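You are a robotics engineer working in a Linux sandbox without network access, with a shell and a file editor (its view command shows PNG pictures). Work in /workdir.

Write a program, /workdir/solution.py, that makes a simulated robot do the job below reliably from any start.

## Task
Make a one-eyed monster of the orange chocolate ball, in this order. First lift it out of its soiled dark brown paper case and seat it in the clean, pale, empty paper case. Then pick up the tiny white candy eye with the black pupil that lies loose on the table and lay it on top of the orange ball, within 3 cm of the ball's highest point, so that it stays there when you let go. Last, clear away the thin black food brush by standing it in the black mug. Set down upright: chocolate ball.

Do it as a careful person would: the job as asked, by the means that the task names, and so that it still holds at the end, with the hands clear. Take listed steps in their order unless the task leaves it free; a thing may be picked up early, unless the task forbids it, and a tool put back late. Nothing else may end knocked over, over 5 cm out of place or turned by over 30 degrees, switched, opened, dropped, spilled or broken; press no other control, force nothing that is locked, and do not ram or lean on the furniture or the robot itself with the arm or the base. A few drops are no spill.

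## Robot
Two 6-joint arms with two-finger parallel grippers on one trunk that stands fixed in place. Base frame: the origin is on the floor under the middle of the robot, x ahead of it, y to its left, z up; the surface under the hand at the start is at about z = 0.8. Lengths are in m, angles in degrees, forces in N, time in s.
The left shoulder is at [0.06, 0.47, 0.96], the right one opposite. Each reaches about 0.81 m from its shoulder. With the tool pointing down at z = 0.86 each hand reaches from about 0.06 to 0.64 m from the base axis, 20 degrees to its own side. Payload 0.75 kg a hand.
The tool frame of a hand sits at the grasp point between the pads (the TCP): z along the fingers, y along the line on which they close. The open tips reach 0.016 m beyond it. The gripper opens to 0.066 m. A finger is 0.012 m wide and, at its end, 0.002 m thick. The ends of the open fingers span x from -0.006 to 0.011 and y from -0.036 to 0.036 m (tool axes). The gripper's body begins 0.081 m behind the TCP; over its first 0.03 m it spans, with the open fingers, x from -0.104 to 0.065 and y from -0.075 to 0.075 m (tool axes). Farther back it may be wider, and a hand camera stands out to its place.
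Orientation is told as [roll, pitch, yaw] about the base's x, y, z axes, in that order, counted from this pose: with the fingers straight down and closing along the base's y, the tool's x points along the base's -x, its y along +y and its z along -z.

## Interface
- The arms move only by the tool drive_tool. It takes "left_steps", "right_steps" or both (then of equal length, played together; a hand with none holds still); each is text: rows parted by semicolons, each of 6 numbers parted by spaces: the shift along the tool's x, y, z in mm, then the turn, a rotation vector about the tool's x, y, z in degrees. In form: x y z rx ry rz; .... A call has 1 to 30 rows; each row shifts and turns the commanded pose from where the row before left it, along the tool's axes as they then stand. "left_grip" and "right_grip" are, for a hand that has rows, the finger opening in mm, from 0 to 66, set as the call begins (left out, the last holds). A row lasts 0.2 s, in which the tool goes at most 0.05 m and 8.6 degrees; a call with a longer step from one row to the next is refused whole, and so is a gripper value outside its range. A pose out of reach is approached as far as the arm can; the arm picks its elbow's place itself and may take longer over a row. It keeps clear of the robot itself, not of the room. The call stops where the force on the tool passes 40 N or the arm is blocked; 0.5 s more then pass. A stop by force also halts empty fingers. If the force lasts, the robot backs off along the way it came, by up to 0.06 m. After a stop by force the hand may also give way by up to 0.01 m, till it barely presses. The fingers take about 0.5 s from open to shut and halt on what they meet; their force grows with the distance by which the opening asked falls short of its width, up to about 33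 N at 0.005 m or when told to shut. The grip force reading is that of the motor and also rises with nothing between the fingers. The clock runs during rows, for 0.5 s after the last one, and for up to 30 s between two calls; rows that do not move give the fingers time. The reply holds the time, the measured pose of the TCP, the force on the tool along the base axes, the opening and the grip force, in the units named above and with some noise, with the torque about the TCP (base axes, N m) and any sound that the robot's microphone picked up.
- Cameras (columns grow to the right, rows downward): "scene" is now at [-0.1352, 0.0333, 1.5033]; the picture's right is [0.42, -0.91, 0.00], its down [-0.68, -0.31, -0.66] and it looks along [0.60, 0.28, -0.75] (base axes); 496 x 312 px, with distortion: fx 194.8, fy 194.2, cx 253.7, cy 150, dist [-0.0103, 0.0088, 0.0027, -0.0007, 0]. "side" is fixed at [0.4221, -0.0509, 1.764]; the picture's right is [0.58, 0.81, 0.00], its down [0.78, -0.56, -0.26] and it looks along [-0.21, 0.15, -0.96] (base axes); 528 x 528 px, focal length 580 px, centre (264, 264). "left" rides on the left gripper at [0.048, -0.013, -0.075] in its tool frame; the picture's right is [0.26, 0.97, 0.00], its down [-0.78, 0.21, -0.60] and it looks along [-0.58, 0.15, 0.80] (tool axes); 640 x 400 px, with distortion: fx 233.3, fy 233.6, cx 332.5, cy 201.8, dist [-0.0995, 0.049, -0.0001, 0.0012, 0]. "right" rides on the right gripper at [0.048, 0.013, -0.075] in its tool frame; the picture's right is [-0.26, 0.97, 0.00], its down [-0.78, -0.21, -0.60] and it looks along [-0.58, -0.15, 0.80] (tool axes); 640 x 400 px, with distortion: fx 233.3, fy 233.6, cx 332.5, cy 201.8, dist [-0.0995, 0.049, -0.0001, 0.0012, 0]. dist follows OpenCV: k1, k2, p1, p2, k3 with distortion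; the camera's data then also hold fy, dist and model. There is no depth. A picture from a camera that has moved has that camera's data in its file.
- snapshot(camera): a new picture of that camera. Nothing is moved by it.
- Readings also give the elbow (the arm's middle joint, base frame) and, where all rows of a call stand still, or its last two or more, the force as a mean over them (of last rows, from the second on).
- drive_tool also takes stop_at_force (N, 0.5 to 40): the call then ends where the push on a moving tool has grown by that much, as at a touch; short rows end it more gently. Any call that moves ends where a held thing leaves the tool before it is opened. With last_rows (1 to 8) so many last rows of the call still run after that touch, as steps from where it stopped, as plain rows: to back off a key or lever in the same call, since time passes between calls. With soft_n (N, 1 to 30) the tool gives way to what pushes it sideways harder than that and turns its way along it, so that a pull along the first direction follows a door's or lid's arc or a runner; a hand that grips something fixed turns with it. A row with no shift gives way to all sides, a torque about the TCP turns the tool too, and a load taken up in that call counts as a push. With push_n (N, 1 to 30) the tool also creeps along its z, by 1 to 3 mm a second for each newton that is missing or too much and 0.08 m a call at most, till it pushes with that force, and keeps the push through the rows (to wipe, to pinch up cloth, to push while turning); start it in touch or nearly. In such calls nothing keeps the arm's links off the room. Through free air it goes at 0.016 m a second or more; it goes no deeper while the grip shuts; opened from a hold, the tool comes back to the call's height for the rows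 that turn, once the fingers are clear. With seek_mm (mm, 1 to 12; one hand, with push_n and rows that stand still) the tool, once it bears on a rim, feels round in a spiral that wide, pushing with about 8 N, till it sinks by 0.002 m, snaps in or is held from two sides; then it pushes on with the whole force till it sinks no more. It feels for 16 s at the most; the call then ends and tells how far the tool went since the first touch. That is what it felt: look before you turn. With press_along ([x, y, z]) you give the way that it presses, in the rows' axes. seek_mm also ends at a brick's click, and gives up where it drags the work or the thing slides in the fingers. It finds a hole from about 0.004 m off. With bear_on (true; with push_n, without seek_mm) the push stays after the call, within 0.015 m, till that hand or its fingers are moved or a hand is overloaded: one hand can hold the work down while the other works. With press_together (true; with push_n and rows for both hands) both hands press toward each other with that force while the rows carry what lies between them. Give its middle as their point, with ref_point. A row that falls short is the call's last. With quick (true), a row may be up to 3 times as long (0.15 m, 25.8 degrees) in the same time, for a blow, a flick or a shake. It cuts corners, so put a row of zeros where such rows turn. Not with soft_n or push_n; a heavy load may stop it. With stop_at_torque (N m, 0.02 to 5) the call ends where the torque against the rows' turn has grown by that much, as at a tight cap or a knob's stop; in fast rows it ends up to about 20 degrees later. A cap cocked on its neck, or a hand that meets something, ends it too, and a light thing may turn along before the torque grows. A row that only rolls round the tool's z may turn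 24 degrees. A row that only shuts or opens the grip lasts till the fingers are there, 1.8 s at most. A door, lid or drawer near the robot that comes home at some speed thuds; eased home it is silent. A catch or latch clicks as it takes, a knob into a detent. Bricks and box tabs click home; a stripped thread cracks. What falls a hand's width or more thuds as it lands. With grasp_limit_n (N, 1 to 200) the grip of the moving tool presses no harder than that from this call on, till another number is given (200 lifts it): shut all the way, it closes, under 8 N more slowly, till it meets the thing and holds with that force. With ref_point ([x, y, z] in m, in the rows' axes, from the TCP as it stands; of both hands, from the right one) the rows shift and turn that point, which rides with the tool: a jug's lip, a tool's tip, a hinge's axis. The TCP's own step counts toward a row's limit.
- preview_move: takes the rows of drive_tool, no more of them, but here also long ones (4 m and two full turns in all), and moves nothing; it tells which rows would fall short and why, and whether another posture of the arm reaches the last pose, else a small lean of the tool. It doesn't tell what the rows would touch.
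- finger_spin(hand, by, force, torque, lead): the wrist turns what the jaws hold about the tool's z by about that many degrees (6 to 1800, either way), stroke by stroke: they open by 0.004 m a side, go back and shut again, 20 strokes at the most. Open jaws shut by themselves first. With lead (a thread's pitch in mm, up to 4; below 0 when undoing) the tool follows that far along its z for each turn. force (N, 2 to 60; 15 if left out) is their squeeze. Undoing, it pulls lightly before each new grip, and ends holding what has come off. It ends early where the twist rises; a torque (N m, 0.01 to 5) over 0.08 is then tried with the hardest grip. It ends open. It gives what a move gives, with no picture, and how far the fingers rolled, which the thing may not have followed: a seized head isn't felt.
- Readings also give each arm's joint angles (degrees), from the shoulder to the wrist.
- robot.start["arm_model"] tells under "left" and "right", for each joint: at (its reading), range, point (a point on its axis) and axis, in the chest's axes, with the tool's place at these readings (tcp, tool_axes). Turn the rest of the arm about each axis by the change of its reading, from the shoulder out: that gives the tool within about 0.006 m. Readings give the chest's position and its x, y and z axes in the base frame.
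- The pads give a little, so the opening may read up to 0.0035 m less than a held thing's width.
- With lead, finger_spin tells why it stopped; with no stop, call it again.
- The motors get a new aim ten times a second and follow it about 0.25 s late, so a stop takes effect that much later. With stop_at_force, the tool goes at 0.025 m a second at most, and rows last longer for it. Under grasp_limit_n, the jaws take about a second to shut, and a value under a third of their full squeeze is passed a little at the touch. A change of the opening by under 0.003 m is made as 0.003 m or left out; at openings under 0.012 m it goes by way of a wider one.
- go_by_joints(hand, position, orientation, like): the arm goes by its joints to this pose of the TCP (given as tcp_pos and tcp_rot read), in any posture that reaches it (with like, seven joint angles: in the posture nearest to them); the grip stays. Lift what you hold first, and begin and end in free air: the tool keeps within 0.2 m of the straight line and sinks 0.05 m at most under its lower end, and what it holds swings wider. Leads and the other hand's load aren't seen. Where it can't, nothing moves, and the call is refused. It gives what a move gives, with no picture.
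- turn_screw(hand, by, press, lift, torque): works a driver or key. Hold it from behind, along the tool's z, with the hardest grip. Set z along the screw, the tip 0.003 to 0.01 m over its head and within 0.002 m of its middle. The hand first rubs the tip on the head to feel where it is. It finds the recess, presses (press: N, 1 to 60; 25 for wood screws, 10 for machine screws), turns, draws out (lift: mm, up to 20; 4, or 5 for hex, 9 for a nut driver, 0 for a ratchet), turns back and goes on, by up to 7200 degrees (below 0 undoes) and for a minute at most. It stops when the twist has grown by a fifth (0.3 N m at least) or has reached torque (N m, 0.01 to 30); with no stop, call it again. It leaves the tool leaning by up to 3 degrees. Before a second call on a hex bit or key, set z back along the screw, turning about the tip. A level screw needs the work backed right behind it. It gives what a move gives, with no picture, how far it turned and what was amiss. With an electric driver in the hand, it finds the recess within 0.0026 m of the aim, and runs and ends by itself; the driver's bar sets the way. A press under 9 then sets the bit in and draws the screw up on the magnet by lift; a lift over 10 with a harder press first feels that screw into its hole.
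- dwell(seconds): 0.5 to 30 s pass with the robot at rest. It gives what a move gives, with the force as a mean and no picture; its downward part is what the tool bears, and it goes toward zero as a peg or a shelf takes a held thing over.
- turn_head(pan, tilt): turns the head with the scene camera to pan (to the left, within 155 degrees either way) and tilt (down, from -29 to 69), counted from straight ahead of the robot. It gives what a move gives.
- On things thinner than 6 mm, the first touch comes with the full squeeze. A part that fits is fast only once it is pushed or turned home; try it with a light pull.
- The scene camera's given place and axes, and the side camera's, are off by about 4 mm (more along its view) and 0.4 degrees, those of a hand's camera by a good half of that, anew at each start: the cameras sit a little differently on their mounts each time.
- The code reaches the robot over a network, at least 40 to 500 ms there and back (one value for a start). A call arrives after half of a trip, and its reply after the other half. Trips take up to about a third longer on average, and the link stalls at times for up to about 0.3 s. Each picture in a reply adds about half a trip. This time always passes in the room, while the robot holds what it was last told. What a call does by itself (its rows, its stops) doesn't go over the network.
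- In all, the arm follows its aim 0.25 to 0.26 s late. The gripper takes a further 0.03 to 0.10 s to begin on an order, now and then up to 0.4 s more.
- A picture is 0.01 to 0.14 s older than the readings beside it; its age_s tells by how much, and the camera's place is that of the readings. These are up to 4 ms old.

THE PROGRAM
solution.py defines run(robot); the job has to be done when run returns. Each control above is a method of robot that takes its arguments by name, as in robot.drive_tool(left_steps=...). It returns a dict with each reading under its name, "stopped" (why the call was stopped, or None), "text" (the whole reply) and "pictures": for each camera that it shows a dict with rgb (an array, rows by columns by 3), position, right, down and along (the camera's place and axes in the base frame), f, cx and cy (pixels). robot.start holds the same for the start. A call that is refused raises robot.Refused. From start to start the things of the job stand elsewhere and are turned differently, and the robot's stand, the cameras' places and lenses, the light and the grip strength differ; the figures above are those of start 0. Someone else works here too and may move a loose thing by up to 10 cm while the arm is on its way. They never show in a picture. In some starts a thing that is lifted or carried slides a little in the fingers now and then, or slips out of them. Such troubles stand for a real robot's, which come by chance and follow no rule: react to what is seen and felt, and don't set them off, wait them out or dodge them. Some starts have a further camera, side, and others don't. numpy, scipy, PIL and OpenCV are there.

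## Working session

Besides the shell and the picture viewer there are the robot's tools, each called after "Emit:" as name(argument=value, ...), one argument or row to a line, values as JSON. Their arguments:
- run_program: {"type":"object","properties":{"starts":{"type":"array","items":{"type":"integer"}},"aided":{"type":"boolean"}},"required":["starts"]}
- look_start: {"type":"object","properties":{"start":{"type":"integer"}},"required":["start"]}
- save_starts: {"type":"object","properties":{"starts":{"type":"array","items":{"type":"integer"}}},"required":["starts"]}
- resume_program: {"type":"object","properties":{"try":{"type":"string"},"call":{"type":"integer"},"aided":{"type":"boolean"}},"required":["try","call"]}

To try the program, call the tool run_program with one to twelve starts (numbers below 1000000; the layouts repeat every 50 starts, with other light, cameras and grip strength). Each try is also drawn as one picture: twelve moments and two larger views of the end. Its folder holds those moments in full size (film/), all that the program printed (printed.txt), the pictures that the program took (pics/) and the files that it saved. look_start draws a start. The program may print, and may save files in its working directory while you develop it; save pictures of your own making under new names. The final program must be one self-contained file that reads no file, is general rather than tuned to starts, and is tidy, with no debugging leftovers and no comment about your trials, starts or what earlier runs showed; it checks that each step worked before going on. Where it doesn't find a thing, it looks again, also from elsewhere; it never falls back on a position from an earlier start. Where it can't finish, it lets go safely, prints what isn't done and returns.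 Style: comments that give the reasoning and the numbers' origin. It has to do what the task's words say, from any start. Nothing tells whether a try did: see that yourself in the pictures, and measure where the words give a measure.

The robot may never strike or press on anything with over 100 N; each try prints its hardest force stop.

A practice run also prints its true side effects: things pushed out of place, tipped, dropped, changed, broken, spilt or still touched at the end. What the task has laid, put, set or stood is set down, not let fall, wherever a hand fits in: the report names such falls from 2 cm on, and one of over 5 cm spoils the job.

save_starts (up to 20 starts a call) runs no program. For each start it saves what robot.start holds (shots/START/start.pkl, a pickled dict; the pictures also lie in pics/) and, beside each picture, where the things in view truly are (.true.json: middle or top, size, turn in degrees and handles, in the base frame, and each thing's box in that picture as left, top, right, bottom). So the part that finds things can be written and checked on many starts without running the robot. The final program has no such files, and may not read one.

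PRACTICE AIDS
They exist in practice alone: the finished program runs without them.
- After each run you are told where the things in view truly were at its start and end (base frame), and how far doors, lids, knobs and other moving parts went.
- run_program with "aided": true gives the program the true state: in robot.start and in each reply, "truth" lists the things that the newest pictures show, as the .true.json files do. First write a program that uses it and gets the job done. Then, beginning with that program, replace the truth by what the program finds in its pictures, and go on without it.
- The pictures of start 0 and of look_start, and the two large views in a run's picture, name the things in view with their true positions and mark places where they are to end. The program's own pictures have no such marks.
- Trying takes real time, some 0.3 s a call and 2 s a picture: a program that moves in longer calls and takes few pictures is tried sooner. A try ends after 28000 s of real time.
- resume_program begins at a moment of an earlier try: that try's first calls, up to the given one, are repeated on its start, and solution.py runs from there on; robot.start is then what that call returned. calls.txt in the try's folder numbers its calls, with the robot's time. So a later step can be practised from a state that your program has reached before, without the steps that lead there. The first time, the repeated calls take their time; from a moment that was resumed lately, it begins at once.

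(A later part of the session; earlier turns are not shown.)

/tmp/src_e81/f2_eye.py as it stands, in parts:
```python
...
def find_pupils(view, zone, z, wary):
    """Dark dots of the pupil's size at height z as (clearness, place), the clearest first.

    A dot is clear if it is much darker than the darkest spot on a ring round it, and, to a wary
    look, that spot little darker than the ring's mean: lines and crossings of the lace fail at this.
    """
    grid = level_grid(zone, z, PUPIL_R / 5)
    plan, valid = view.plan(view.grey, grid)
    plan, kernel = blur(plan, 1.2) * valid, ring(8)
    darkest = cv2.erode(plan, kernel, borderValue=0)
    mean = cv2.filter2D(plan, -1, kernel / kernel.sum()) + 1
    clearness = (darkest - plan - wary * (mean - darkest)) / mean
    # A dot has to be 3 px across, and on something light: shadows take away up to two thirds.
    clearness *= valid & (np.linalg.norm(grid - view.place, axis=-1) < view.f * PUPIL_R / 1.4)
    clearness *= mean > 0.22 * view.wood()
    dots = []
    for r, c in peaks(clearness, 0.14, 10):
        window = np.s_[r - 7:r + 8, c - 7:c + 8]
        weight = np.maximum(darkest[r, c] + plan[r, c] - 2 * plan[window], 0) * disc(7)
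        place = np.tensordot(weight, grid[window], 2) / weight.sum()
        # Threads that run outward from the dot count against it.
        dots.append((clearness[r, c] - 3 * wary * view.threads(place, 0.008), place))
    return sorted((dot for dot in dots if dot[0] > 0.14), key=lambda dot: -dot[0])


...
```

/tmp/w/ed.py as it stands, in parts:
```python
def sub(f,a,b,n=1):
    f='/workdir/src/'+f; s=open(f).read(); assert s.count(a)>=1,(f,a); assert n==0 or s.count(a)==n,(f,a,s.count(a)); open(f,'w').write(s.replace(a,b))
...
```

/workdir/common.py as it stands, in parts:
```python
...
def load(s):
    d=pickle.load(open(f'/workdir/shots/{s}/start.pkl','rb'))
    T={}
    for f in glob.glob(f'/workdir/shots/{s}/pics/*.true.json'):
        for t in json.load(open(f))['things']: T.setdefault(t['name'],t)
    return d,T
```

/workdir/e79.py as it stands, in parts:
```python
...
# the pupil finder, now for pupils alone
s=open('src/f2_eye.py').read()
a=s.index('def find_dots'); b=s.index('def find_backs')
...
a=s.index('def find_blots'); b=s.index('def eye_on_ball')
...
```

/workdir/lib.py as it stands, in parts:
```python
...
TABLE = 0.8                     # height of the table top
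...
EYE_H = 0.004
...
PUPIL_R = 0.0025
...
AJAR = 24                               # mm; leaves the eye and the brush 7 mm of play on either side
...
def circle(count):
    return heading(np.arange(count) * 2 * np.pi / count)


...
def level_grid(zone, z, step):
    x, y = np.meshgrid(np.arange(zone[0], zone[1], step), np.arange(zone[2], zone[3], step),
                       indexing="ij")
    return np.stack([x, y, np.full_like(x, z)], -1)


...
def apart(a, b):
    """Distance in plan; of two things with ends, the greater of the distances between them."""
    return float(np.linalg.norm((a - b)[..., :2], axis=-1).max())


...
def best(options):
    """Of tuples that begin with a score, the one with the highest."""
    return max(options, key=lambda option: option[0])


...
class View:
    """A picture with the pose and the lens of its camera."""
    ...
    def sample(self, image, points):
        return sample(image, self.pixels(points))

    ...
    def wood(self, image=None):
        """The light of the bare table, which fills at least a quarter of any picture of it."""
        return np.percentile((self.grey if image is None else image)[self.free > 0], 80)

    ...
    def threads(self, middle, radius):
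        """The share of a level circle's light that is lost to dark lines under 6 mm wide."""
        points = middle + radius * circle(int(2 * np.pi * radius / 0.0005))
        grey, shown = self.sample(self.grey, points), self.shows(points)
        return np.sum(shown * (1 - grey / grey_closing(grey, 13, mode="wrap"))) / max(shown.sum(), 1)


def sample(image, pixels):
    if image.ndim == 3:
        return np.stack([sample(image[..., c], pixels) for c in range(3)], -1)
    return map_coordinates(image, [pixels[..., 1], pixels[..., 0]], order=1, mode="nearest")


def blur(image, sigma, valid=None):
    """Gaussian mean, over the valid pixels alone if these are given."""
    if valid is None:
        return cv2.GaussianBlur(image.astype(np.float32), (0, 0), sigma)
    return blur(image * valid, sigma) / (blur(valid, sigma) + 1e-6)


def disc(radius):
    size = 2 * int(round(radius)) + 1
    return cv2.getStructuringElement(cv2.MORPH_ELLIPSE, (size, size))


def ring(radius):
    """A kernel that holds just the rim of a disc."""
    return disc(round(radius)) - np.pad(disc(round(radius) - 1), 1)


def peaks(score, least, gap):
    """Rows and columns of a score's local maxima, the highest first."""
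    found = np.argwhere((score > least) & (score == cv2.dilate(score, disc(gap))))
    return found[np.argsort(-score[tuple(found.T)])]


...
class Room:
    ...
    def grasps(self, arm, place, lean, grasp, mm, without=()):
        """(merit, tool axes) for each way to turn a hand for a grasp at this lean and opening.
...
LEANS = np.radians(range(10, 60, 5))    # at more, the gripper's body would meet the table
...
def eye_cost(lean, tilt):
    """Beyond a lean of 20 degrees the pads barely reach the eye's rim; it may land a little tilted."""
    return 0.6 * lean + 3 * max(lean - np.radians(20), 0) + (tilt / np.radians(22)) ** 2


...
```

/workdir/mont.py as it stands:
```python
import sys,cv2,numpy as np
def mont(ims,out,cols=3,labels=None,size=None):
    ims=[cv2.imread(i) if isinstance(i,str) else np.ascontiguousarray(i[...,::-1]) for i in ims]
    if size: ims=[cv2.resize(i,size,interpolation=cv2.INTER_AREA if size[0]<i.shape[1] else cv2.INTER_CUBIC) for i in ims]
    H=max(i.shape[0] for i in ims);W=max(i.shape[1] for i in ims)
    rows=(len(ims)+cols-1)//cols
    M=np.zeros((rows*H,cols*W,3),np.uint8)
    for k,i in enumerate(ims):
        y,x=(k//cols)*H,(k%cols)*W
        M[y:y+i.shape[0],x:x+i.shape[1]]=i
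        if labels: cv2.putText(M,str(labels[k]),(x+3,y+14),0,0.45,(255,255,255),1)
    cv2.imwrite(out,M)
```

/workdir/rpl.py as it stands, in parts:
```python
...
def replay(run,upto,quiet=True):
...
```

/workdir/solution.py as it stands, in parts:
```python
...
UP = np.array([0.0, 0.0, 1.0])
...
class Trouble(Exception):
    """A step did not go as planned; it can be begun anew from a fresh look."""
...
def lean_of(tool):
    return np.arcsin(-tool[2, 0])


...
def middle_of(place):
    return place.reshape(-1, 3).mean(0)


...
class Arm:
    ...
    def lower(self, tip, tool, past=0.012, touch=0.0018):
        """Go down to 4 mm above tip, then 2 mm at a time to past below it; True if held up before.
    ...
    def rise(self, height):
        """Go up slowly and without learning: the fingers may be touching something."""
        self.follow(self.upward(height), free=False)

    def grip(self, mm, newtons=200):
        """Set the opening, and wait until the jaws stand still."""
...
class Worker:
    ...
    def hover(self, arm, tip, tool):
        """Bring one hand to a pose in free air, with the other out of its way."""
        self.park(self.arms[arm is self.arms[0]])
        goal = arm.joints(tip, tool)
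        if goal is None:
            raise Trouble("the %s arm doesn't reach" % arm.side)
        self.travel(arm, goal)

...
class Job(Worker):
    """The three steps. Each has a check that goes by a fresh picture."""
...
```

View /workdir/pics/a.png

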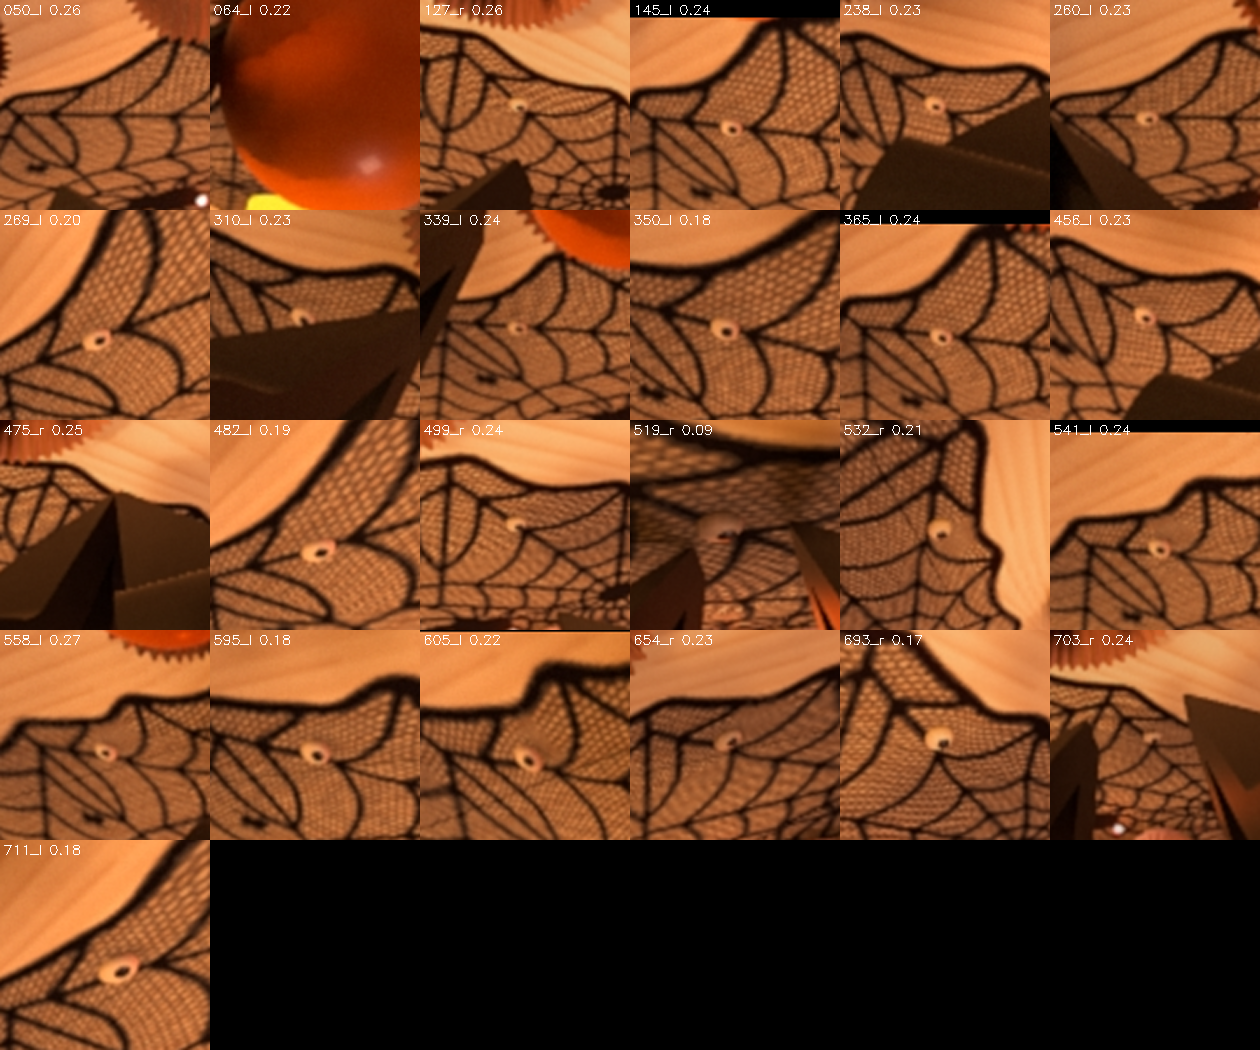

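```bash
cd /workdir && cat > /tmp/s173.py <<'E'
import sys,glob,json,cv2,numpy as np
sys.path.insert(0,'/workdir')
from lib import *
np.set_printoptions(precision=2,suppress=True,linewidth=200)
P=np.array([0.582,0.01,0.804])
T=[];F=[]
js=sorted(glob.glob('runs/055_start173/pics/*_[lr]*.json'))
for j in js[14:]:
    n=int(j.split('/')[-1][:3])
    d=json.load(open(j)); d['rgb']=cv2.imread(j[:-4]+'png')[...,::-1]
    v=View(d)
    v.free[:]=cv2.erode((blur(v.rgb[...,0],4)>60).astype(np.uint8),disc(4))
    z=TABLE+EYE_H
    grid = level_grid((0.5,0.62,-0.36,0.5), z, PUPIL_R / 5)
    plan, valid = v.plan(v.grey, grid)
    plan, kernel = blur(plan, 1.2) * valid, ring(8)
    darkest = cv2.erode(plan, kernel, borderValue=0)
    mean = cv2.filter2D(plan, -1, kernel / kernel.sum()) + 1
    cl = (darkest - plan - (mean - darkest)) / mean
    cl *= valid & (np.linalg.norm(grid - v.place, axis=-1) < v.f * PUPIL_R / 1.4)
    cl *= mean > 0.22 * v.wood()
    for r,c in peaks(cl,0.1,10):
        p=grid[r,c]
        g=v.sample(v.grey,p+0.009*circle(60))
        row=[n,np.linalg.norm(p-v.place),cl[r,c],v.threads(p,0.008),darkest[r,c]/np.median(g),mean[r,c]/np.median(g),mean[r,c]/np.percentile(g,80),(darkest[r,c]-plan[r,c])/mean[r,c],p[0],p[1]]
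        (T if apart(p,P)<0.022 and n>118 else F).append(row)
T=np.array(T);F=np.array(F)
print(len(T),len(F)); print(T[::2]); print(); print(F[np.argsort(-F[:,2])][:25])
E
timeout 500 python /tmp/s173.py
```

```text
85 278
[[119.     0.31   0.16   0.07   0.46   0.54   0.5    0.31   0.6    0.01]
 [145.     0.25   0.33   0.06   1.22   1.38   1.3    0.44   0.59  -0.  ]
 [156.     0.35   0.1    0.04   1.21   1.31   1.24   0.18   0.59  -0.01]
 [168.     0.34   0.13   0.06   1.17   1.29   1.24   0.22   0.59  -0.01]
 [238.     0.24   0.14   0.07   1.22   1.41   1.34   0.28   0.58   0.  ]
 [269.     0.21   0.41   0.08   1.32   1.47   1.38   0.52   0.59  -0.  ]
 [272.     0.28   0.12   0.08   0.43   0.53   0.49   0.31   0.59   0.01]
 [275.     0.22   0.1    0.09   0.4    0.51   0.5    0.32   0.59   0.01]
 [305.     0.3    0.24   0.05   1.17   1.32   1.28   0.35   0.59  -0.01]
 [314.     0.27   0.13   0.04   1.26   1.37   1.29   0.21   0.59  -0.01]
 [325.     0.29   0.11   0.05   0.51   0.59   0.57   0.25   0.59   0.02]
 [339.     0.25   0.13   0.04   1.12   1.27   1.24   0.25   0.59  -0.  ]
 [344.     0.29   0.16   0.08   0.44   0.54   0.48   0.34   0.6    0.01]
 [350.     0.19   0.45   0.08   1.34   1.5    1.39   0.56   0.59   0.  ]
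 [359.     0.33   0.12   0.07   0.48   0.56   0.51   0.27   0.59   0.01]
 [373.     0.38   0.12   0.04   0.53   0.59   0.53   0.21   0.6    0.01]
 [386.     0.33   0.14   0.08   0.44   0.53   0.5    0.31   0.6    0.01]
 [394.     0.32   0.14   0.13   0.4    0.51   0.47   0.37   0.59   0.01]
 [462.     0.26   0.22   0.04   1.18   1.3    1.22   0.31   0.59  -0.01]
 [484.     0.19   0.49   0.08   1.35   1.49   1.38   0.58   0.59   0.  ]
 [527.     0.22   0.17   0.13   0.49   0.64   0.56   0.4    0.59   0.01]
 [532.     0.21   0.2    0.04   0.96   1.13   1.05   0.34   0.58   0.02]
 [539.     0.23   0.26   0.06   1.23   1.38   1.32   0.36   0.59  -0.  ]
 [541.     0.25   0.17   0.09   0.5    0.62   0.57   0.37   0.6    0.01]
 [551.     0.34   0.22   0.05   1.21   1.31   1.23   0.3    0.59  -0.  ]
 [553.     0.22   0.19   0.12   0.5    0.65   0.57   0.42   0.6    0.01]
 [555.     0.22   0.17   0.14   0.49   0.63   0.55   0.4    0.6    0.01]
 [558.     0.27   0.14   0.07   0.52   0.65   0.58   0.34   0.6    0.01]
 [560.     0.25   0.22   0.11   0.49   0.62   0.57   0.43   0.6    0.01]
 [580.     0.29   0.25   0.05   1.26   1.43   1.37   0.37   0.59   0.01]
 [591.     0.28   0.48   0.07   1.44   1.55   1.43   0.55   0.59   0.  ]
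 [593.     0.19   0.42   0.09   1.38   1.58   1.48   0.55   0.59   0.01]
 [597.     0.28   0.18   0.04   1.1    1.23   1.18   0.28   0.6   -0.  ]
 [599.     0.24   0.48   0.1    1.44   1.57   1.43   0.57   0.59   0.  ]
 [605.     0.23   0.36   0.08   1.28   1.47   1.33   0.49   0.59   0.  ]
 [609.     0.34   0.12   0.05   0.55   0.65   0.6    0.28   0.6    0.01]
 [617.     0.24   0.19   0.11   0.51   0.63   0.6    0.39   0.59   0.02]
 [652.     0.26   0.18   0.1    0.59   0.71   0.65   0.34   0.59   0.01]
 [656.     0.26   0.13   0.08   0.57   0.69   0.64   0.3    0.59   0.01]
 [690.     0.24   0.19   0.1    0.5    0.62   0.56   0.39   0.6    0.01]
 [708.     0.25   0.11   0.09   0.54   0.66   0.61   0.29   0.59   0.02]
 [713.     0.19   0.1    0.15   0.45   0.63   0.59   0.38   0.59   0.02]
 [715.     0.19   0.12   0.12   0.47   0.63   0.56   0.38   0.6    0.02]]

[[154.     0.32   0.26   0.09   0.53   0.6    0.52   0.38   0.57   0.1 ]
 [609.     0.31   0.26   0.14   0.46   0.56   0.5    0.44   0.57   0.39]
 [639.     0.31   0.25   0.08   0.6    0.72   0.54   0.41   0.58  -0.02]
 [191.     0.37   0.24   0.1    0.52   0.61   0.51   0.38   0.57   0.1 ]
 [611.     0.29   0.24   0.11   0.47   0.56   0.51   0.41   0.59   0.09]
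 [650.     0.34   0.24   0.08   0.55   0.63   0.57   0.37   0.61  -0.07]
 [262.     0.25   0.23   0.06   0.78   0.9    0.67   0.37   0.55  -0.1 ]
 [272.     0.29   0.23   0.09   0.47   0.56   0.5    0.39   0.58  -0.02]
 [298.     0.29   0.23   0.09   0.53   0.63   0.54   0.39   0.58   0.07]
 [346.     0.28   0.22   0.07   0.54   0.62   0.51   0.36   0.57  -0.02]
 [639.     0.3    0.22   0.05   0.61   0.71   0.52   0.37   0.58  -0.05]
 [622.     0.37   0.22   0.11   0.46   0.56   0.5    0.4    0.59   0.09]
 [599.     0.3    0.21   0.11   0.47   0.58   0.52   0.41   0.57   0.39]
 [407.     0.28   0.21   0.12   0.46   0.57   0.51   0.41   0.61   0.37]
 [591.     0.27   0.21   0.12   0.47   0.59   0.55   0.41   0.61   0.04]
 [407.     0.37   0.2    0.1    0.49   0.59   0.49   0.37   0.57   0.1 ]
 [558.     0.26   0.2    0.1    0.5    0.62   0.54   0.39   0.61   0.04]
 [127.     0.32   0.2    0.07   0.49   0.58   0.5    0.36   0.57   0.14]
 [176.     0.29   0.2    0.13   0.43   0.54   0.47   0.41   0.57  -0.02]
 [344.     0.28   0.2    0.12   0.46   0.58   0.51   0.4    0.6    0.17]
 [359.     0.3    0.2    0.11   0.46   0.55   0.48   0.37   0.57   0.14]
 [156.     0.28   0.2    0.13   0.41   0.52   0.49   0.4    0.57   0.1 ]
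 [560.     0.29   0.2    0.12   0.47   0.58   0.53   0.39   0.57   0.39]
 [ 76.     0.31   0.2    0.07   0.53   0.6    0.53   0.32   0.6    0.01]
 [591.     0.3    0.2    0.1    0.5    0.62   0.55   0.4    0.61   0.35]]
```

```bash
cd /workdir && ls runs/055_start173/pics | grep png | awk -F_ '$1>=482 && $1<=545' | tr '\n' ' '; python - <<'E'
import glob,json,numpy as np
from mont import mont
fs=[f for f in sorted(glob.glob('runs/055_start173/pics/*_[lr]*.png')) if 499<=int(f.split('/')[-1][:3])<=532]
for f in fs:
    d=json.load(open(f[:-3]+'json')); print(f[-13:],d['position'],d['along'])
mont(fs,'pics/a.png',3,labels=[f.split('/')[-1] for f in fs],size=(480,300))
E
```

```text
482_left.png 484_left.png 485_scene.png 489_scene.png 494_right.png 495_scene.png 497_right.png 499_right.png 500_scene.png 503_right.png 512_right.png 519_right.png 527_right.png 529_right.png 532_right.png 535_left.png 537_left.png 539_left.png 541_left.png 543_left.png 545_left.png 499_right.png [0.422, -0.0809, 0.9512] [0.8862, 0.3883, -0.2529]
503_right.png [0.5052, -0.0219, 0.8542] [0.8888, 0.3875, -0.2447]
512_right.png [0.5077, -0.0193, 0.8453] [0.8903, 0.3928, -0.2302]
519_right.png [0.5058, -0.0222, 0.8468] [0.8898, 0.3827, -0.2486]
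527_right.png [0.4682, -0.0936, 0.9472] [0.805, 0.5391, -0.2478]
529_right.png [0.4494, -0.0669, 0.9471] [0.9079, 0.3413, -0.2433]
532_right.png [0.5609, -0.1426, 0.9477] [0.3177, 0.916, -0.245]
```

View /workdir/pics/a.png

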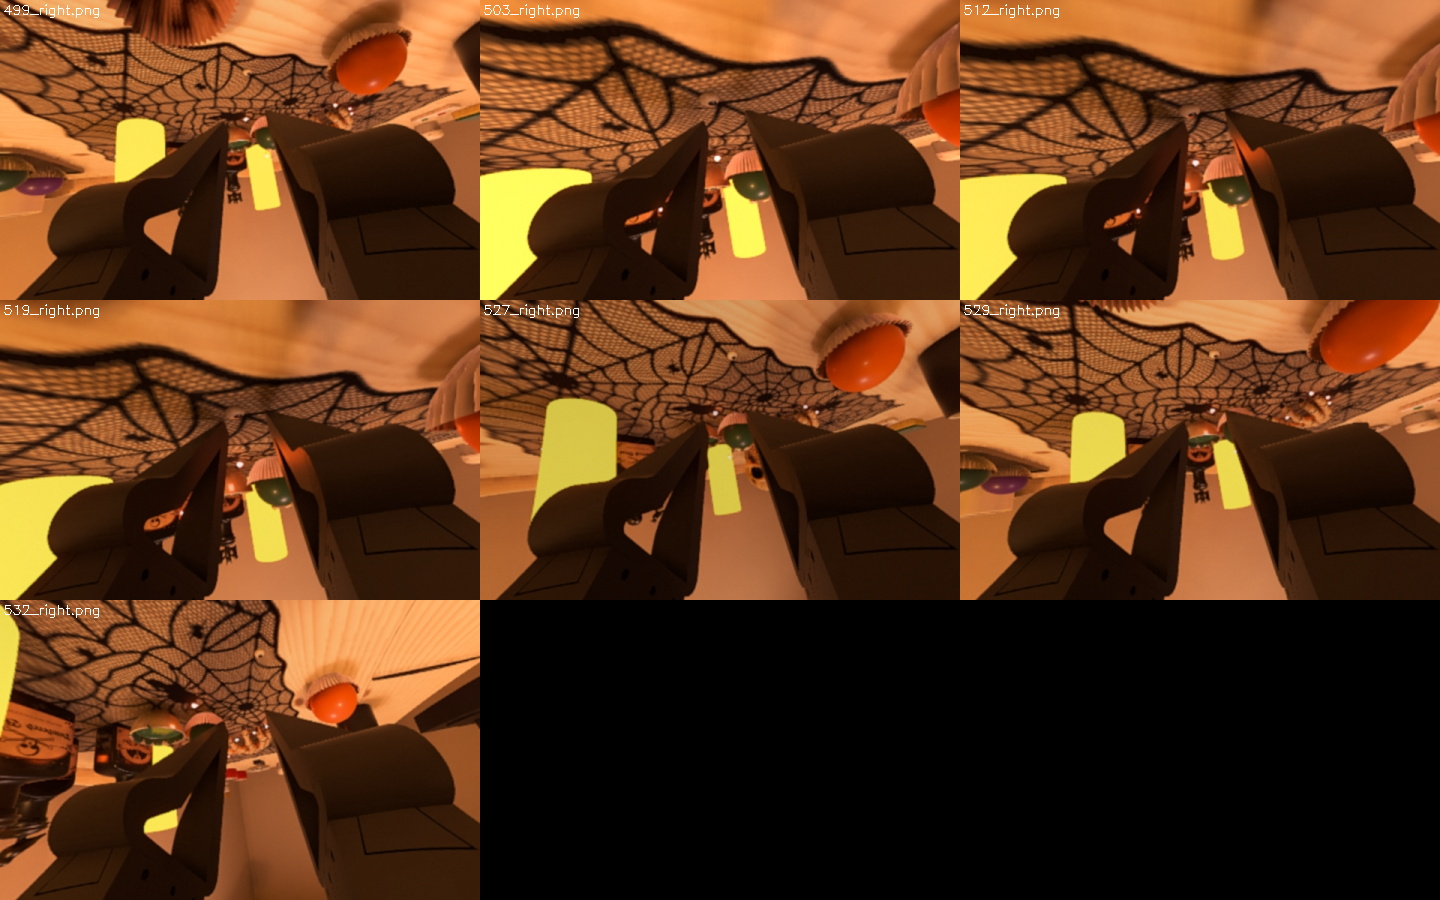

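```bash
cd /workdir && cat x3.py; cat src/z_dev.py; cat t60.py; cat sm.py; cat ed.py
```

```text
# test hook: the first DROPS carries let the eye fall on purpose
_carry = Job.carry_low
def _drop(self, arm, tip, tool):
    k = self.__dict__.setdefault('drops', 0)
    if k >= 2:
        return _carry(self, arm, tip, tool)
    self.drops += 1
    rng = np.random.default_rng(int(abs(tip[0] * 1e6)) + k)
    way = unit(at_height(arm.pose()[0] - tip, 0)) @ rot(UP * rng.uniform(-0.6, 0.6))
    self.hover(arm, tip + rng.uniform(0.02, 0.06) * way + 0.004 * UP, tool)
    arm.grip(24); arm.grip(0)
    raise Trouble('TEST drop')
Job.carry_low = _drop


RESUME = None
EXP = None
JOBS = []
_init = Worker.__init__
def _init2(self, robot):
    _init(self, robot); JOBS.append(self)
Worker.__init__ = _init2
class Done(BaseException): pass
_run = run
def run(robot):
    import pickle, traceback, sys
    log, old, start = [], [], robot.start
    if RESUME:
        start, old = pickle.load(open('/workdir/runs/%s/log.pkl' % RESUME[0], 'rb'))
        old = old[:RESUME[1]]
    class W:
        Refused = robot.Refused
        def __getattr__(s, name):
            def call(**kw):
                if len(log) < len(old):
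                    assert old[len(log)][0] == name, (len(log), name, old[len(log)][0])
                    log.append(old[len(log)]); return log[-1][2]
                if EXP and len(log) == len(old) and JOBS:
                    EXP(JOBS.pop()); raise Done
                try:
                    r = getattr(robot, name)(**kw)
                except robot.Refused as e:
                    log.append((name, kw, e.args)); raise
                log.append((name, kw, r)); return r
            return call
    W.start = start
    np.set_printoptions(precision=2, suppress=True, linewidth=200)
    class Out:
        fresh = True
        def write(s, t):
            if s.fresh and t.strip(): out.write('%3d ' % len(log))
            out.write(t); s.fresh = t.endswith('\n')
        def flush(s): pass
    out = open('out.txt', 'w'); so = sys.stdout; sys.stdout = Out()
    try:
        _run(W())
    except Done:
        pass
    finally:
        sys.stdout = so; out.close()
        pickle.dump((start, log), open('log.pkl', 'wb'))
        print(''.join(l for l in open('out.txt') if l[4:5] != '#')[-700:])
import pickle,sys,numpy as np
for a in sys.argv[1:]:
    d,ab=a.split(':'); a,b=map(int,ab.split('-'))
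    start,log=pickle.load(open('runs/'+d+'/log.pkl','rb'))
    for n in range(a,b+1):
        name,kw,r=log[n-1]
        if not isinstance(r,dict) or 'right_opening' not in r: continue
        s='left' if 'left_steps' in kw else 'right'
        T={t['name']:t for t in r.get('truth',[]) if t['centre'][0]<0.6}
        f=lambda k:(np.round(1000*np.array(T[k]['centre'])).astype(int).tolist(),T[k]['tilt']) if k in T else ''
        print(d[9:],n,'t%.1f'%r['t'],'rows',kw.get(s+'_steps','').count(';')+1,kw.get(s+'_grip',''),r[s+'_opening'],r[s+'_finger_force'],np.round(1000*np.array(r[s+'_tcp_pos'])).astype(int).tolist(),'B',*f('chocolate bomb'),'E',*f('candy eye'),(r['stopped'] or '')[11:60])
# sm.py BATCH : compact verdicts from the logged truth
import sys,glob,pickle,re,numpy as np
for d in sorted(glob.glob('runs/%s_start*'%sys.argv[1]),key=lambda d:int(d.split('start')[1])):
    start,log=pickle.load(open(d+'/log.pkl','rb')); T={}; holds=[]; t0=None
    for name,kw,r in [('s',{},start)]+log:
        if not isinstance(r,dict): continue
        T.update({t["name"]:t for t in r.get("truth",[]) if t["centre"][0]<0.7})
        g=kw.get('left_grip',kw.get('right_grip'))
        if g==0 and t0 is None: t0=r['t']
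        elif g and t0: holds.append(round(r['t']-t0)); t0=None
    out=open(d+'/out.txt').read(); s=''
    if 'chocolate bomb' in T:
        c=lambda n:np.array(T[n]['centre'])*1000
        s='ball %.0f tilt %.0f eye %.0f z%.0f tilt %.0f brush z%.0f'%(np.linalg.norm((c('chocolate bomb')-c('paper case'))[:2]),T['chocolate bomb']['tilt'],np.linalg.norm((c('chocolate bomb')-c('candy eye'))[:2]),c('candy eye')[2],T['candy eye']['tilt'],c('food brush')[2])
    print(d[9:],s,'holds',holds,'slide',[m for m in re.findall(r'in hand \[\s*\S+\s+\S+\s+([-\d.]+)',out)],'order',re.findall(r'plan brush \w+ \S+ (\S+)',out),'dark',[x[:4] for x in re.findall(r'in mug (\S+)',out)])
def sub(f,a,b,n=1):
    f='/workdir/src/'+f; s=open(f).read(); assert s.count(a)>=1,(f,a); assert n==0 or s.count(a)==n,(f,a,s.count(a)); open(f,'w').write(s.replace(a,b))
def between(f,a,b,new):
    f='/workdir/src/'+f; s=open(f).read(); i=s.index(a); j=s.index(b,i) if b else len(s); open(f,'w').write(s[:i]+new+s[j:])
```

```bash
cd /workdir && cat > e82.py <<'E'
from ed import *
sub('f2_eye.py','''        # Threads that run outward from the dot count against it.
        dots.append((clearness[r, c] - 3 * wary * view.threads(place, 0.008), place))
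''','''        # Threads that run outward count against a dot. But an eye that lies on the lace has a ring
        # that is lighter than the lace by a tenth to a half, which no crossing has.
        lighter = mean[r, c] / np.median(view.sample(view.grey, place + 0.009 * circle(24))) > 1.1
        doubt = 0 if lighter else 3 * wary * view.threads(place, 0.008)
        dots.append((clearness[r, c] - doubt, place))
''')
E
python e82.py && ./build.sh lib && cat > /tmp/reach.py <<'E'
import sys; sys.path.insert(0,'/workdir')
from rpl import *
J=replay('054_start156',72); room=J.room
print({k:np.round(v,3).tolist() for k,v in room.at.items()})
for k in list(room.at):
    del room.at[k]
for daring in (0,0.008):
  room.daring=daring
  for y in (-0.2,-0.1,0,0.1,0.2,0.3):
    row=[]
    for x in (0.5,0.52,0.54,0.56,0.58,0.6,0.62):
        o=[]
        for arm in J.arms:
            for lean in LEANS:
                m,_=best(room.grasps(arm,np.array([x,y,TABLE]),lean,flat_grasp,AJAR,['eye']))
                if m>-5: o.append((m-eye_cost(lean,0),round(np.degrees(lean)),m))
        row.append('%2d(%4.1f)/%2d'%(max(o)[1],max(o)[2],min(a[1] for a in o)) if o else '     -     ')
    print(daring,'%5.2f'%y,*row)
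E
timeout 560 python /tmp/reach.py
```

```text
{'mug': [0.481, 0.269, 0.895], 'soiled case': [0.482, -0.047, 0.829], 'clean case': [0.451, 0.068, 0.829], 'eye': [0.32, 0.104, 0.804], 'brush': [[0.363, 0.275, 0.803], [0.36, 0.123, 0.803]], 'ball': [0.451, 0.068, 0.834]}
0 -0.20 10( 1.0)/10 10( 1.0)/10 15( 0.9)/10 25( 0.9)/20 30( 0.5)/30 40( 0.6)/40 50( 0.4)/45
0 -0.10 10( 1.0)/10 15( 1.0)/10 20( 0.9)/10 25( 0.9)/20 35( 0.7)/30 40( 0.6)/40 50( 0.4)/45
0  0.00 20( 0.8)/15 25( 0.9)/20 30( 0.8)/25 35( 0.6)/30 40( 0.5)/40 50( 0.3)/45      -     
0  0.10 10( 1.0)/10 15( 1.0)/10 20( 0.9)/10 25( 0.9)/20 35( 0.7)/30 40( 0.6)/40 50( 0.4)/45
0  0.20 10( 1.0)/10 10( 1.0)/10 15( 0.9)/10 25( 0.9)/20 30( 0.5)/30 40( 0.6)/40 50( 0.4)/45
0  0.30 10( 1.0)/10 10( 1.0)/10 15( 1.0)/10 25( 0.9)/20 30( 0.6)/30 40( 0.6)/40 50( 0.4)/45
0.008 -0.20 10( 1.0)/10 10( 1.0)/10 15( 0.9)/10 25( 0.9)/10 30( 0.5)/25 40( 0.6)/35 50( 0.4)/45
0.008 -0.10 10( 1.0)/10 15( 1.0)/10 20( 0.9)/10 25( 0.9)/15 35( 0.7)/25 40( 0.6)/35 50( 0.4)/45
0.008  0.00 20( 0.8)/15 25( 0.9)/20 30( 0.8)/25 35( 0.6)/30 40( 0.5)/35 50( 0.3)/45 55(-0.8)/50
0.008  0.10 10( 1.0)/10 15( 1.0)/10 20( 0.9)/10 25( 0.9)/15 35( 0.7)/25 40( 0.6)/35 50( 0.4)/45
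0.008  0.20 10( 1.0)/10 10( 1.0)/10 15( 0.9)/10 25( 0.9)/10 30( 0.5)/25 40( 0.6)/35 50( 0.4)/45
0.008  0.30 10( 1.0)/10 10( 1.0)/10 15( 1.0)/10 25( 0.9)/10 30( 0.6)/25 40( 0.6)/35 50( 0.4)/45
```

```bash
cd /workdir && cat > x7.py <<'E'


# test hook: the first carry leaves the eye far back, on the lace
_carry = Job.carry_low
def _far(self, arm, tip, tool):
    if self.__dict__.setdefault('drops', 0):
        return _carry(self, arm, tip, tool)
    self.drops += 1
    rng = np.random.default_rng(int(abs(tip[0] * 1e6)))
    for _ in range(200):
        spot = np.array([rng.uniform(0.55, 0.605), rng.uniform(-0.15, 0.22), TABLE + 0.004])
        if min(apart(spot, middle_of(p)) for p in self.room.at.values()) < 0.075:
            continue
        m, t = best((m - lean, t) for lean in LEANS for m, t in self.room.grasps(arm, spot, lean, flat_grasp, AJAR))
        if m > -3:
            break
    print('TEST spot', 1000 * spot, np.degrees(lean_of(t)))
    self.hover(arm, spot + 0.03 * UP, t)
    arm.lower(spot + 0.002 * UP, t)
    arm.grip(24); arm.rise(0.02); arm.grip(0)
    raise Trouble('TEST drop')
Job.carry_low = _far
Job.stow_brush = lambda self: None
Job.brush_is_in_mug = lambda self: True
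_achieve = Job.achieve
Job.achieve = lambda self, step, check, needs=(), attempts=6: _achieve(self, step, check, needs, min(attempts, 6))
Job.fish_eye = lambda self: False
E
./build.sh src/z_dev.py x7.py && python -c "import ast;ast.parse(open('solution.py').read());print('ok')"
```

```text
ok
```

Emit:
run_program(
  starts=[173,154,156,157,161,162],
  aided=true,
)

```text
start 173: the program ran to its end; ended at 720 s after 320 calls; force stops 0; side effects: none; picture: runs/056_start173/film.png
truly, at the start (base frame, m): chocolate bomb middle [0.48, -0.04, 0.833], turned -90.0 degrees; paper case middle [0.49, 0.082, 0.814], turned 10.0 degrees; candy eye middle [0.405, -0.106, 0.802], turned 117.0 degrees; food brush middle [0.364, 0.17, 0.803], turned -17.0 degrees; mug middle [0.445, 0.294, 0.847], turned 96.0 degrees; soiled paper case middle [0.48, -0.04, 0.814], turned -90.0 degrees
truly, at the end (base frame, m): chocolate bomb middle [0.469, 0.123, 0.833], turned -82.0 degrees; paper case middle [0.47, 0.12, 0.814], turned 10.0 degrees; candy eye middle [0.635, -0.17, 0.802], turned 70.0 degrees; food brush middle [0.364, 0.17, 0.803], turned -17.0 degrees; mug middle [0.464, 0.345, 0.847], turned 96.0 degrees; round piping nozzle middle [0.572, -0.344, 0.814], turned -4.0 degrees; round-tip piping bag middle [0.569, -0.438, 0.82]; grass piping nozzle middle [0.651, -0.344, 0.814], turned -177.0 degrees; grass-tip piping bag middle [0.652, -0.438, 0.821]; left table drawer middle [0.521, 0.42, 0.683], slid to 0.0 (shut 0.0, open 0.36); soiled paper case middle [0.465, -0.02, 0.814], turned -96.0 degrees; candle remote middle [0.63, 0.62, 0.807], turned -90.0 degrees
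truly, parts that move: left table drawer slides from 0 (shut) to 360 (open) mm: 0 at the start, 0 to 0 on the way, 0 at the end; right table drawer slides from 0 (shut) to 360 (open) mm: 0 at the start, 0 to 0 on the way, 0 at the end; remote off button slides from 0 (shut) to 2 (open) mm: -0 at the start, -0 to -0 on the way, -0 at the end; remote on button slides from 0 (shut) to 2 (open) mm: -0 at the start, -0 to -0 on the way, -0 at the end; string lights switch slides from -12 (shut) to 0 (open) mm: -0 at the start, -0 to -0 on the way, -0 at the end
 37 Trouble: the mug isn't where it was
104 Trouble: the eye isn't where it was
139 TEST spot [554.09 154.   804.  ] 20.0
140 Trouble: the left arm was stopped: stopped in row 8 (left hand): the held thing left the tool; the commanded pose is now the measured one
195 Trouble: the eye isn't where it was
316 Giving up: the eye is nowhere to be seen
319 Not done: laying the eye on the ball; standing the brush in the mug

start 154: the program ran to its end; ended at 431 s after 243 calls; force stops 1, the hardest at 40 N; side effects: none; picture: runs/056_start154/film.png
truly, at the start (base frame, m): chocolate bomb middle [0.48, -0.09, 0.833], turned -90.0 degrees; paper case middle [0.449, 0.045, 0.814], turned -71.0 degrees; candy eye middle [0.323, -0.011, 0.802], turned -52.0 degrees; food brush middle [0.33, 0.2, 0.803], turned -142.0 degrees; mug middle [0.468, 0.299, 0.847], turned 113.0 degrees; soiled paper case middle [0.48, -0.09, 0.814], turned -90.0 degrees; skeleton hand ornament middle [0.698, 0.218, 0.821], turned -90.0 degrees
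truly, at the end (base frame, m): chocolate bomb middle [0.451, 0.047, 0.833], turned -80.0 degrees; paper case middle [0.449, 0.045, 0.814], turned -71.0 degrees; candy eye middle [0.559, 0.037, 0.802], turned -6.0 degrees; food brush middle [0.33, 0.2, 0.803], turned -142.0 degrees; mug middle [0.468, 0.299, 0.847], turned 113.0 degrees; round piping nozzle middle [0.572, -0.394, 0.814], turned -4.0 degrees; round-tip piping bag middle [0.569, -0.488, 0.82]; soiled paper case middle [0.48, -0.09, 0.814], turned -90.0 degrees; grass piping nozzle middle [0.651, -0.394, 0.814], turned -177.0 degrees; candle remote middle [0.63, 0.57, 0.807], turned -90.0 degrees; grass-tip piping bag middle [0.652, -0.488, 0.821]; right table drawer middle [0.521, -0.27, 0.683], slid to 0.0 (shut 0.0, open 0.36); left table drawer middle [0.521, 0.37, 0.683], slid to 0.0 (shut 0.0, open 0.36)
truly, parts that move: right table drawer slides from 0 (shut) to 360 (open) mm: 0 at the start, 0 to 0 on the way, 0 at the end; left table drawer slides from 0 (shut) to 360 (open) mm: 0 at the start, 0 to 0 on the way, 0 at the end; remote off button slides from 0 (shut) to 2 (open) mm: -0 at the start, -0 to -0 on the way, -0 at the end; remote on button slides from 0 (shut) to 2 (open) mm: -0 at the start, -0 to -0 on the way, -0 at the end; string lights switch slides from -12 (shut) to 0 (open) mm: -0 at the start, -0 to -0 on the way, -0 at the end
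 79 Trouble: the left arm was stopped: stopped in row 1 (left hand): the force on the tool passed its limit at 40 N (the readings are from after the stop); the commanded pose is now the measured one
 81 Trouble: the left arm was stopped: stopped in row 3 (left hand): the held thing left the tool; the commanded pose is now the measured one
109 TEST spot [552.56  48.   804.  ] 45.0
117 Trouble: TEST drop
172 Trouble: the eye isn't where it was
206 Trouble: the eye isn't where it was
239 Trouble: the eye isn't where it was
242 Not done: laying the eye on the ball; standing the brush in the mug

start 156: the program ran to its end; ended at 442 s after 236 calls; force stops 0; side effects: none; picture: runs/056_start156/film.png
truly, at the start (base frame, m): chocolate bomb middle [0.48, -0.04, 0.833], turned -90.0 degrees; paper case middle [0.448, 0.076, 0.814], turned -179.0 degrees; candy eye middle [0.316, 0.109, 0.802], turned 76.0 degrees; food brush middle [0.354, 0.205, 0.803], turned -91.0 degrees; mug middle [0.478, 0.257, 0.847], turned -74.0 degrees; soiled paper case middle [0.48, -0.04, 0.814], turned -90.0 degrees
truly, at the end (base frame, m): chocolate bomb middle [0.446, 0.071, 0.834], turned -82.0 degrees; paper case middle [0.448, 0.074, 0.814], turned -179.0 degrees; candy eye middle [0.613, 0.03, 0.802], turned 121.0 degrees; food brush middle [0.354, 0.205, 0.803], turned -91.0 degrees; mug middle [0.478, 0.257, 0.847], turned -74.0 degrees; round piping nozzle middle [0.572, -0.344, 0.814], turned -4.0 degrees; round-tip piping bag middle [0.569, -0.438, 0.82]; grass piping nozzle middle [0.651, -0.344, 0.814], turned -177.0 degrees; soiled paper case middle [0.48, -0.04, 0.814], turned -90.0 degrees; grass-tip piping bag middle [0.652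, -0.438, 0.821]; left table drawer middle [0.521, 0.42, 0.683], slid to 0.0 (shut 0.0, open 0.36)
truly, parts that move: left table drawer slides from 0 (shut) to 360 (open) mm: 0 at the start, 0 to 0 on the way, 0 at the end; right table drawer slides from 0 (shut) to 360 (open) mm: 0 at the start, 0 to 0 on the way, 0 at the end; remote off button slides from 0 (shut) to 2 (open) mm: -0 at the start, -0 to -0 on the way, -0 at the end; remote on button slides from 0 (shut) to 2 (open) mm: -0 at the start, -0 to -0 on the way, -0 at the end
 82 TEST spot [599.65  28.53 804.  ] 39.99999999999999
 91 Trouble: TEST drop
105 Trouble: neither hand can take the eye to its place
149 Trouble: the eye isn't where it was
159 Trouble: neither hand can take the eye to its place
195 Trouble: the eye isn't where it was
232 Trouble: the eye may have stood on its edge
235 Not done: laying the eye on the ball; standing the brush in the mug

start 157: the program ran to its end; ended at 551 s after 286 calls; force stops 0; side effects: none; picture: runs/056_start157/film.png
truly, at the start (base frame, m): chocolate bomb middle [0.43, -0.09, 0.833], turned -90.0 degrees; paper case middle [0.395, 0.032, 0.814], turned -3.0 degrees; candy eye middle [0.281, 0.002, 0.802], turned 89.0 degrees; food brush middle [0.269, 0.118, 0.803], turned 60.0 degrees; mug middle [0.424, 0.298, 0.847], turned -175.0 degrees; soiled paper case middle [0.43, -0.09, 0.814], turned -90.0 degrees; left eye of the bomb middle [0.656, 0.06, 0.866], turned -79.0 degrees; skeleton hand ornament middle [0.648, 0.218, 0.821], turned -90.0 degrees; right eye of the bomb middle [0.663, 0.044, 0.866], turned -116.0 degrees
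truly, at the end (base frame, m): chocolate bomb middle [0.393, 0.031, 0.833], turned -79.0 degrees; paper case middle [0.395, 0.032, 0.814], turned -3.0 degrees; candy eye middle [0.6, 0.128, 0.802], turned -167.0 degrees; food brush middle [0.269, 0.118, 0.803], turned 60.0 degrees; mug middle [0.424, 0.298, 0.847], turned -175.0 degrees; round piping nozzle middle [0.522, -0.394, 0.814], turned -4.0 degrees; round-tip piping bag middle [0.519, -0.488, 0.82]; soiled paper case middle [0.43, -0.09, 0.814], turned -90.0 degrees; grass piping nozzle middle [0.601, -0.394, 0.814], turned -177.0 degrees; candle remote middle [0.58, 0.57, 0.807], turned -90.0 degrees; grass-tip piping bag middle [0.602, -0.488, 0.821]; right table drawer middle [0.471, -0.27, 0.683], slid to 0.0 (shut 0.0, open 0.36); left table drawer middle [0.471, 0.37, 0.683], slid to 0.0 (shut 0.0, open 0.36); sponge middle [0.545, 0.72, 0.816]
truly, parts that move: right table drawer slides from 0 (shut) to 360 (open) mm: 0 at the start, 0 to 0 on the way, 0 at the end; left table drawer slides from 0 (shut) to 360 (open) mm: 0 at the start, 0 to 0 on the way, 0 at the end; remote off button slides from 0 (shut) to 2 (open) mm: -0 at the start, -0 to -0 on the way, -0 at the end; remote on button slides from 0 (shut) to 2 (open) mm: -0 at the start, -0 to -0 on the way, -0 at the end; string lights switch slides from -12 (shut) to 0 (open) mm: -0 at the start, -0 to -0 on the way, -0 at the end
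 84 TEST spot [583.86 139.88 804.  ] 35.0
 93 Trouble: TEST drop
155 Trouble: the eye isn't where it was
188 Trouble: the eye isn't where it was
215 Trouble: the eye may have stood on its edge
256 Trouble: the eye isn't where it was
282 Trouble: the eye may have stood on its edge
285 Not done: laying the eye on the ball; standing the brush in the mug

start 161: the program ran to its end; ended at 450 s after 252 calls; force stops 0; side effects: none; picture: runs/056_start161/film.png
truly, at the start (base frame, m): chocolate bomb middle [0.48, -0.04, 0.833], turned -90.0 degrees; paper case middle [0.439, 0.071, 0.814], turned -55.0 degrees; candy eye middle [0.355, 0.084, 0.802], turned 61.0 degrees; food brush middle [0.349, 0.226, 0.803], turned 48.0 degrees; mug middle [0.484, 0.306, 0.847], turned 76.0 degrees; soiled paper case middle [0.48, -0.04, 0.814], turned -90.0 degrees
truly, at the end (base frame, m): chocolate bomb middle [0.439, 0.07, 0.833], turned -81.0 degrees; paper case middle [0.439, 0.071, 0.814], turned -56.0 degrees; candy eye middle [0.618, 0.177, 0.802], turned 133.0 degrees; food brush middle [0.349, 0.226, 0.803], turned 48.0 degrees; mug middle [0.484, 0.306, 0.847], turned 76.0 degrees; round piping nozzle middle [0.572, -0.344, 0.814], turned -4.0 degrees; round-tip piping bag middle [0.569, -0.438, 0.82]; grass piping nozzle middle [0.651, -0.344, 0.814], turned -177.0 degrees; grass-tip piping bag middle [0.652, -0.438, 0.821]; soiled paper case middle [0.48, -0.04, 0.814], turned -90.0 degrees; remote off button middle [0.616, 0.62, 0.815], slid to -0.0 (shut 0.0, open 0.002); left table drawer middle [0.521, 0.42, 0.683], slid to 0.0 (shut 0.0, open 0.36)
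truly, parts that move: remote off button slides from 0 (shut) to 2 (open) mm: -0 at the start, -0 to -0 on the way, -0 at the end; left table drawer slides from 0 (shut) to 360 (open) mm: 0 at the start, 0 to 0 on the way, 0 at the end; right table drawer slides from 0 (shut) to 360 (open) mm: 0 at the start, 0 to 0 on the way, 0 at the end; remote on button slides from 0 (shut) to 2 (open) mm: -0 at the start, -0 to -0 on the way, -0 at the end
 83 TEST spot [594.01 195.63 804.  ] 45.0
 94 Trouble: TEST drop
132 Trouble: the eye isn't where it was
174 Trouble: the eye isn't where it was
182 Trouble: neither hand can take the eye to its place
215 Trouble: the eye isn't where it was
248 Trouble: the eye isn't where it was
251 Not done: laying the eye on the ball; standing the brush in the mug

start 162: the program ran to its end; ended at 569 s after 232 calls; force stops 0; side effects: none; picture: runs/056_start162/film.png
truly, at the start (base frame, m): chocolate bomb middle [0.48, -0.09, 0.833], turned -90.0 degrees; paper case middle [0.469, 0.039, 0.814], turned 131.0 degrees; candy eye middle [0.345, 0.024, 0.802], turned 170.0 degrees; food brush middle [0.325, 0.119, 0.803], turned -102.0 degrees; mug middle [0.454, 0.261, 0.847], turned -37.0 degrees; soiled paper case middle [0.48, -0.09, 0.814], turned -90.0 degrees
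truly, at the end (base frame, m): chocolate bomb middle [0.459, 0.022, 0.833], turned -81.0 degrees; paper case middle [0.458, 0.022, 0.814], turned 130.0 degrees; candy eye middle [0.572, 0.163, 0.802], turned -138.0 degrees; food brush middle [0.325, 0.119, 0.803], turned -102.0 degrees; mug middle [0.454, 0.261, 0.847], turned -37.0 degrees; round piping nozzle middle [0.572, -0.394, 0.814], turned -4.0 degrees; soiled paper case middle [0.486, -0.127, 0.814], turned -79.0 degrees; round-tip piping bag middle [0.569, -0.488, 0.82]; grass piping nozzle middle [0.651, -0.394, 0.814], turned -177.0 degrees; candle remote middle [0.63, 0.57, 0.807], turned -90.0 degrees; right table drawer middle [0.521, -0.27, 0.683], slid to 0.0 (shut 0.0, open 0.36)
truly, parts that move: right table drawer slides from 0 (shut) to 360 (open) mm: 0 at the start, 0 to 0 on the way, 0 at the end; left table drawer slides from 0 (shut) to 360 (open) mm: 0 at the start, 0 to 0 on the way, 0 at the end; remote off button slides from 0 (shut) to 2 (open) mm: -0 at the start, -0 to -0 on the way, -0 at the end; remote on button slides from 0 (shut) to 2 (open) mm: -0 at the start, -0 to -0 on the way, -0 at the end; string lights switch slides from -12 (shut) to 0 (open) mm: -0 at the start, -0 to -0 on the way, -0 at the end
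 80 TEST spot [580.07 159.67 804.  ] 39.99999999999999
 88 Trouble: TEST drop
228 Giving up: the eye is nowhere to be seen
231 Not done: laying the eye on the ball; standing the brush in the mug
```

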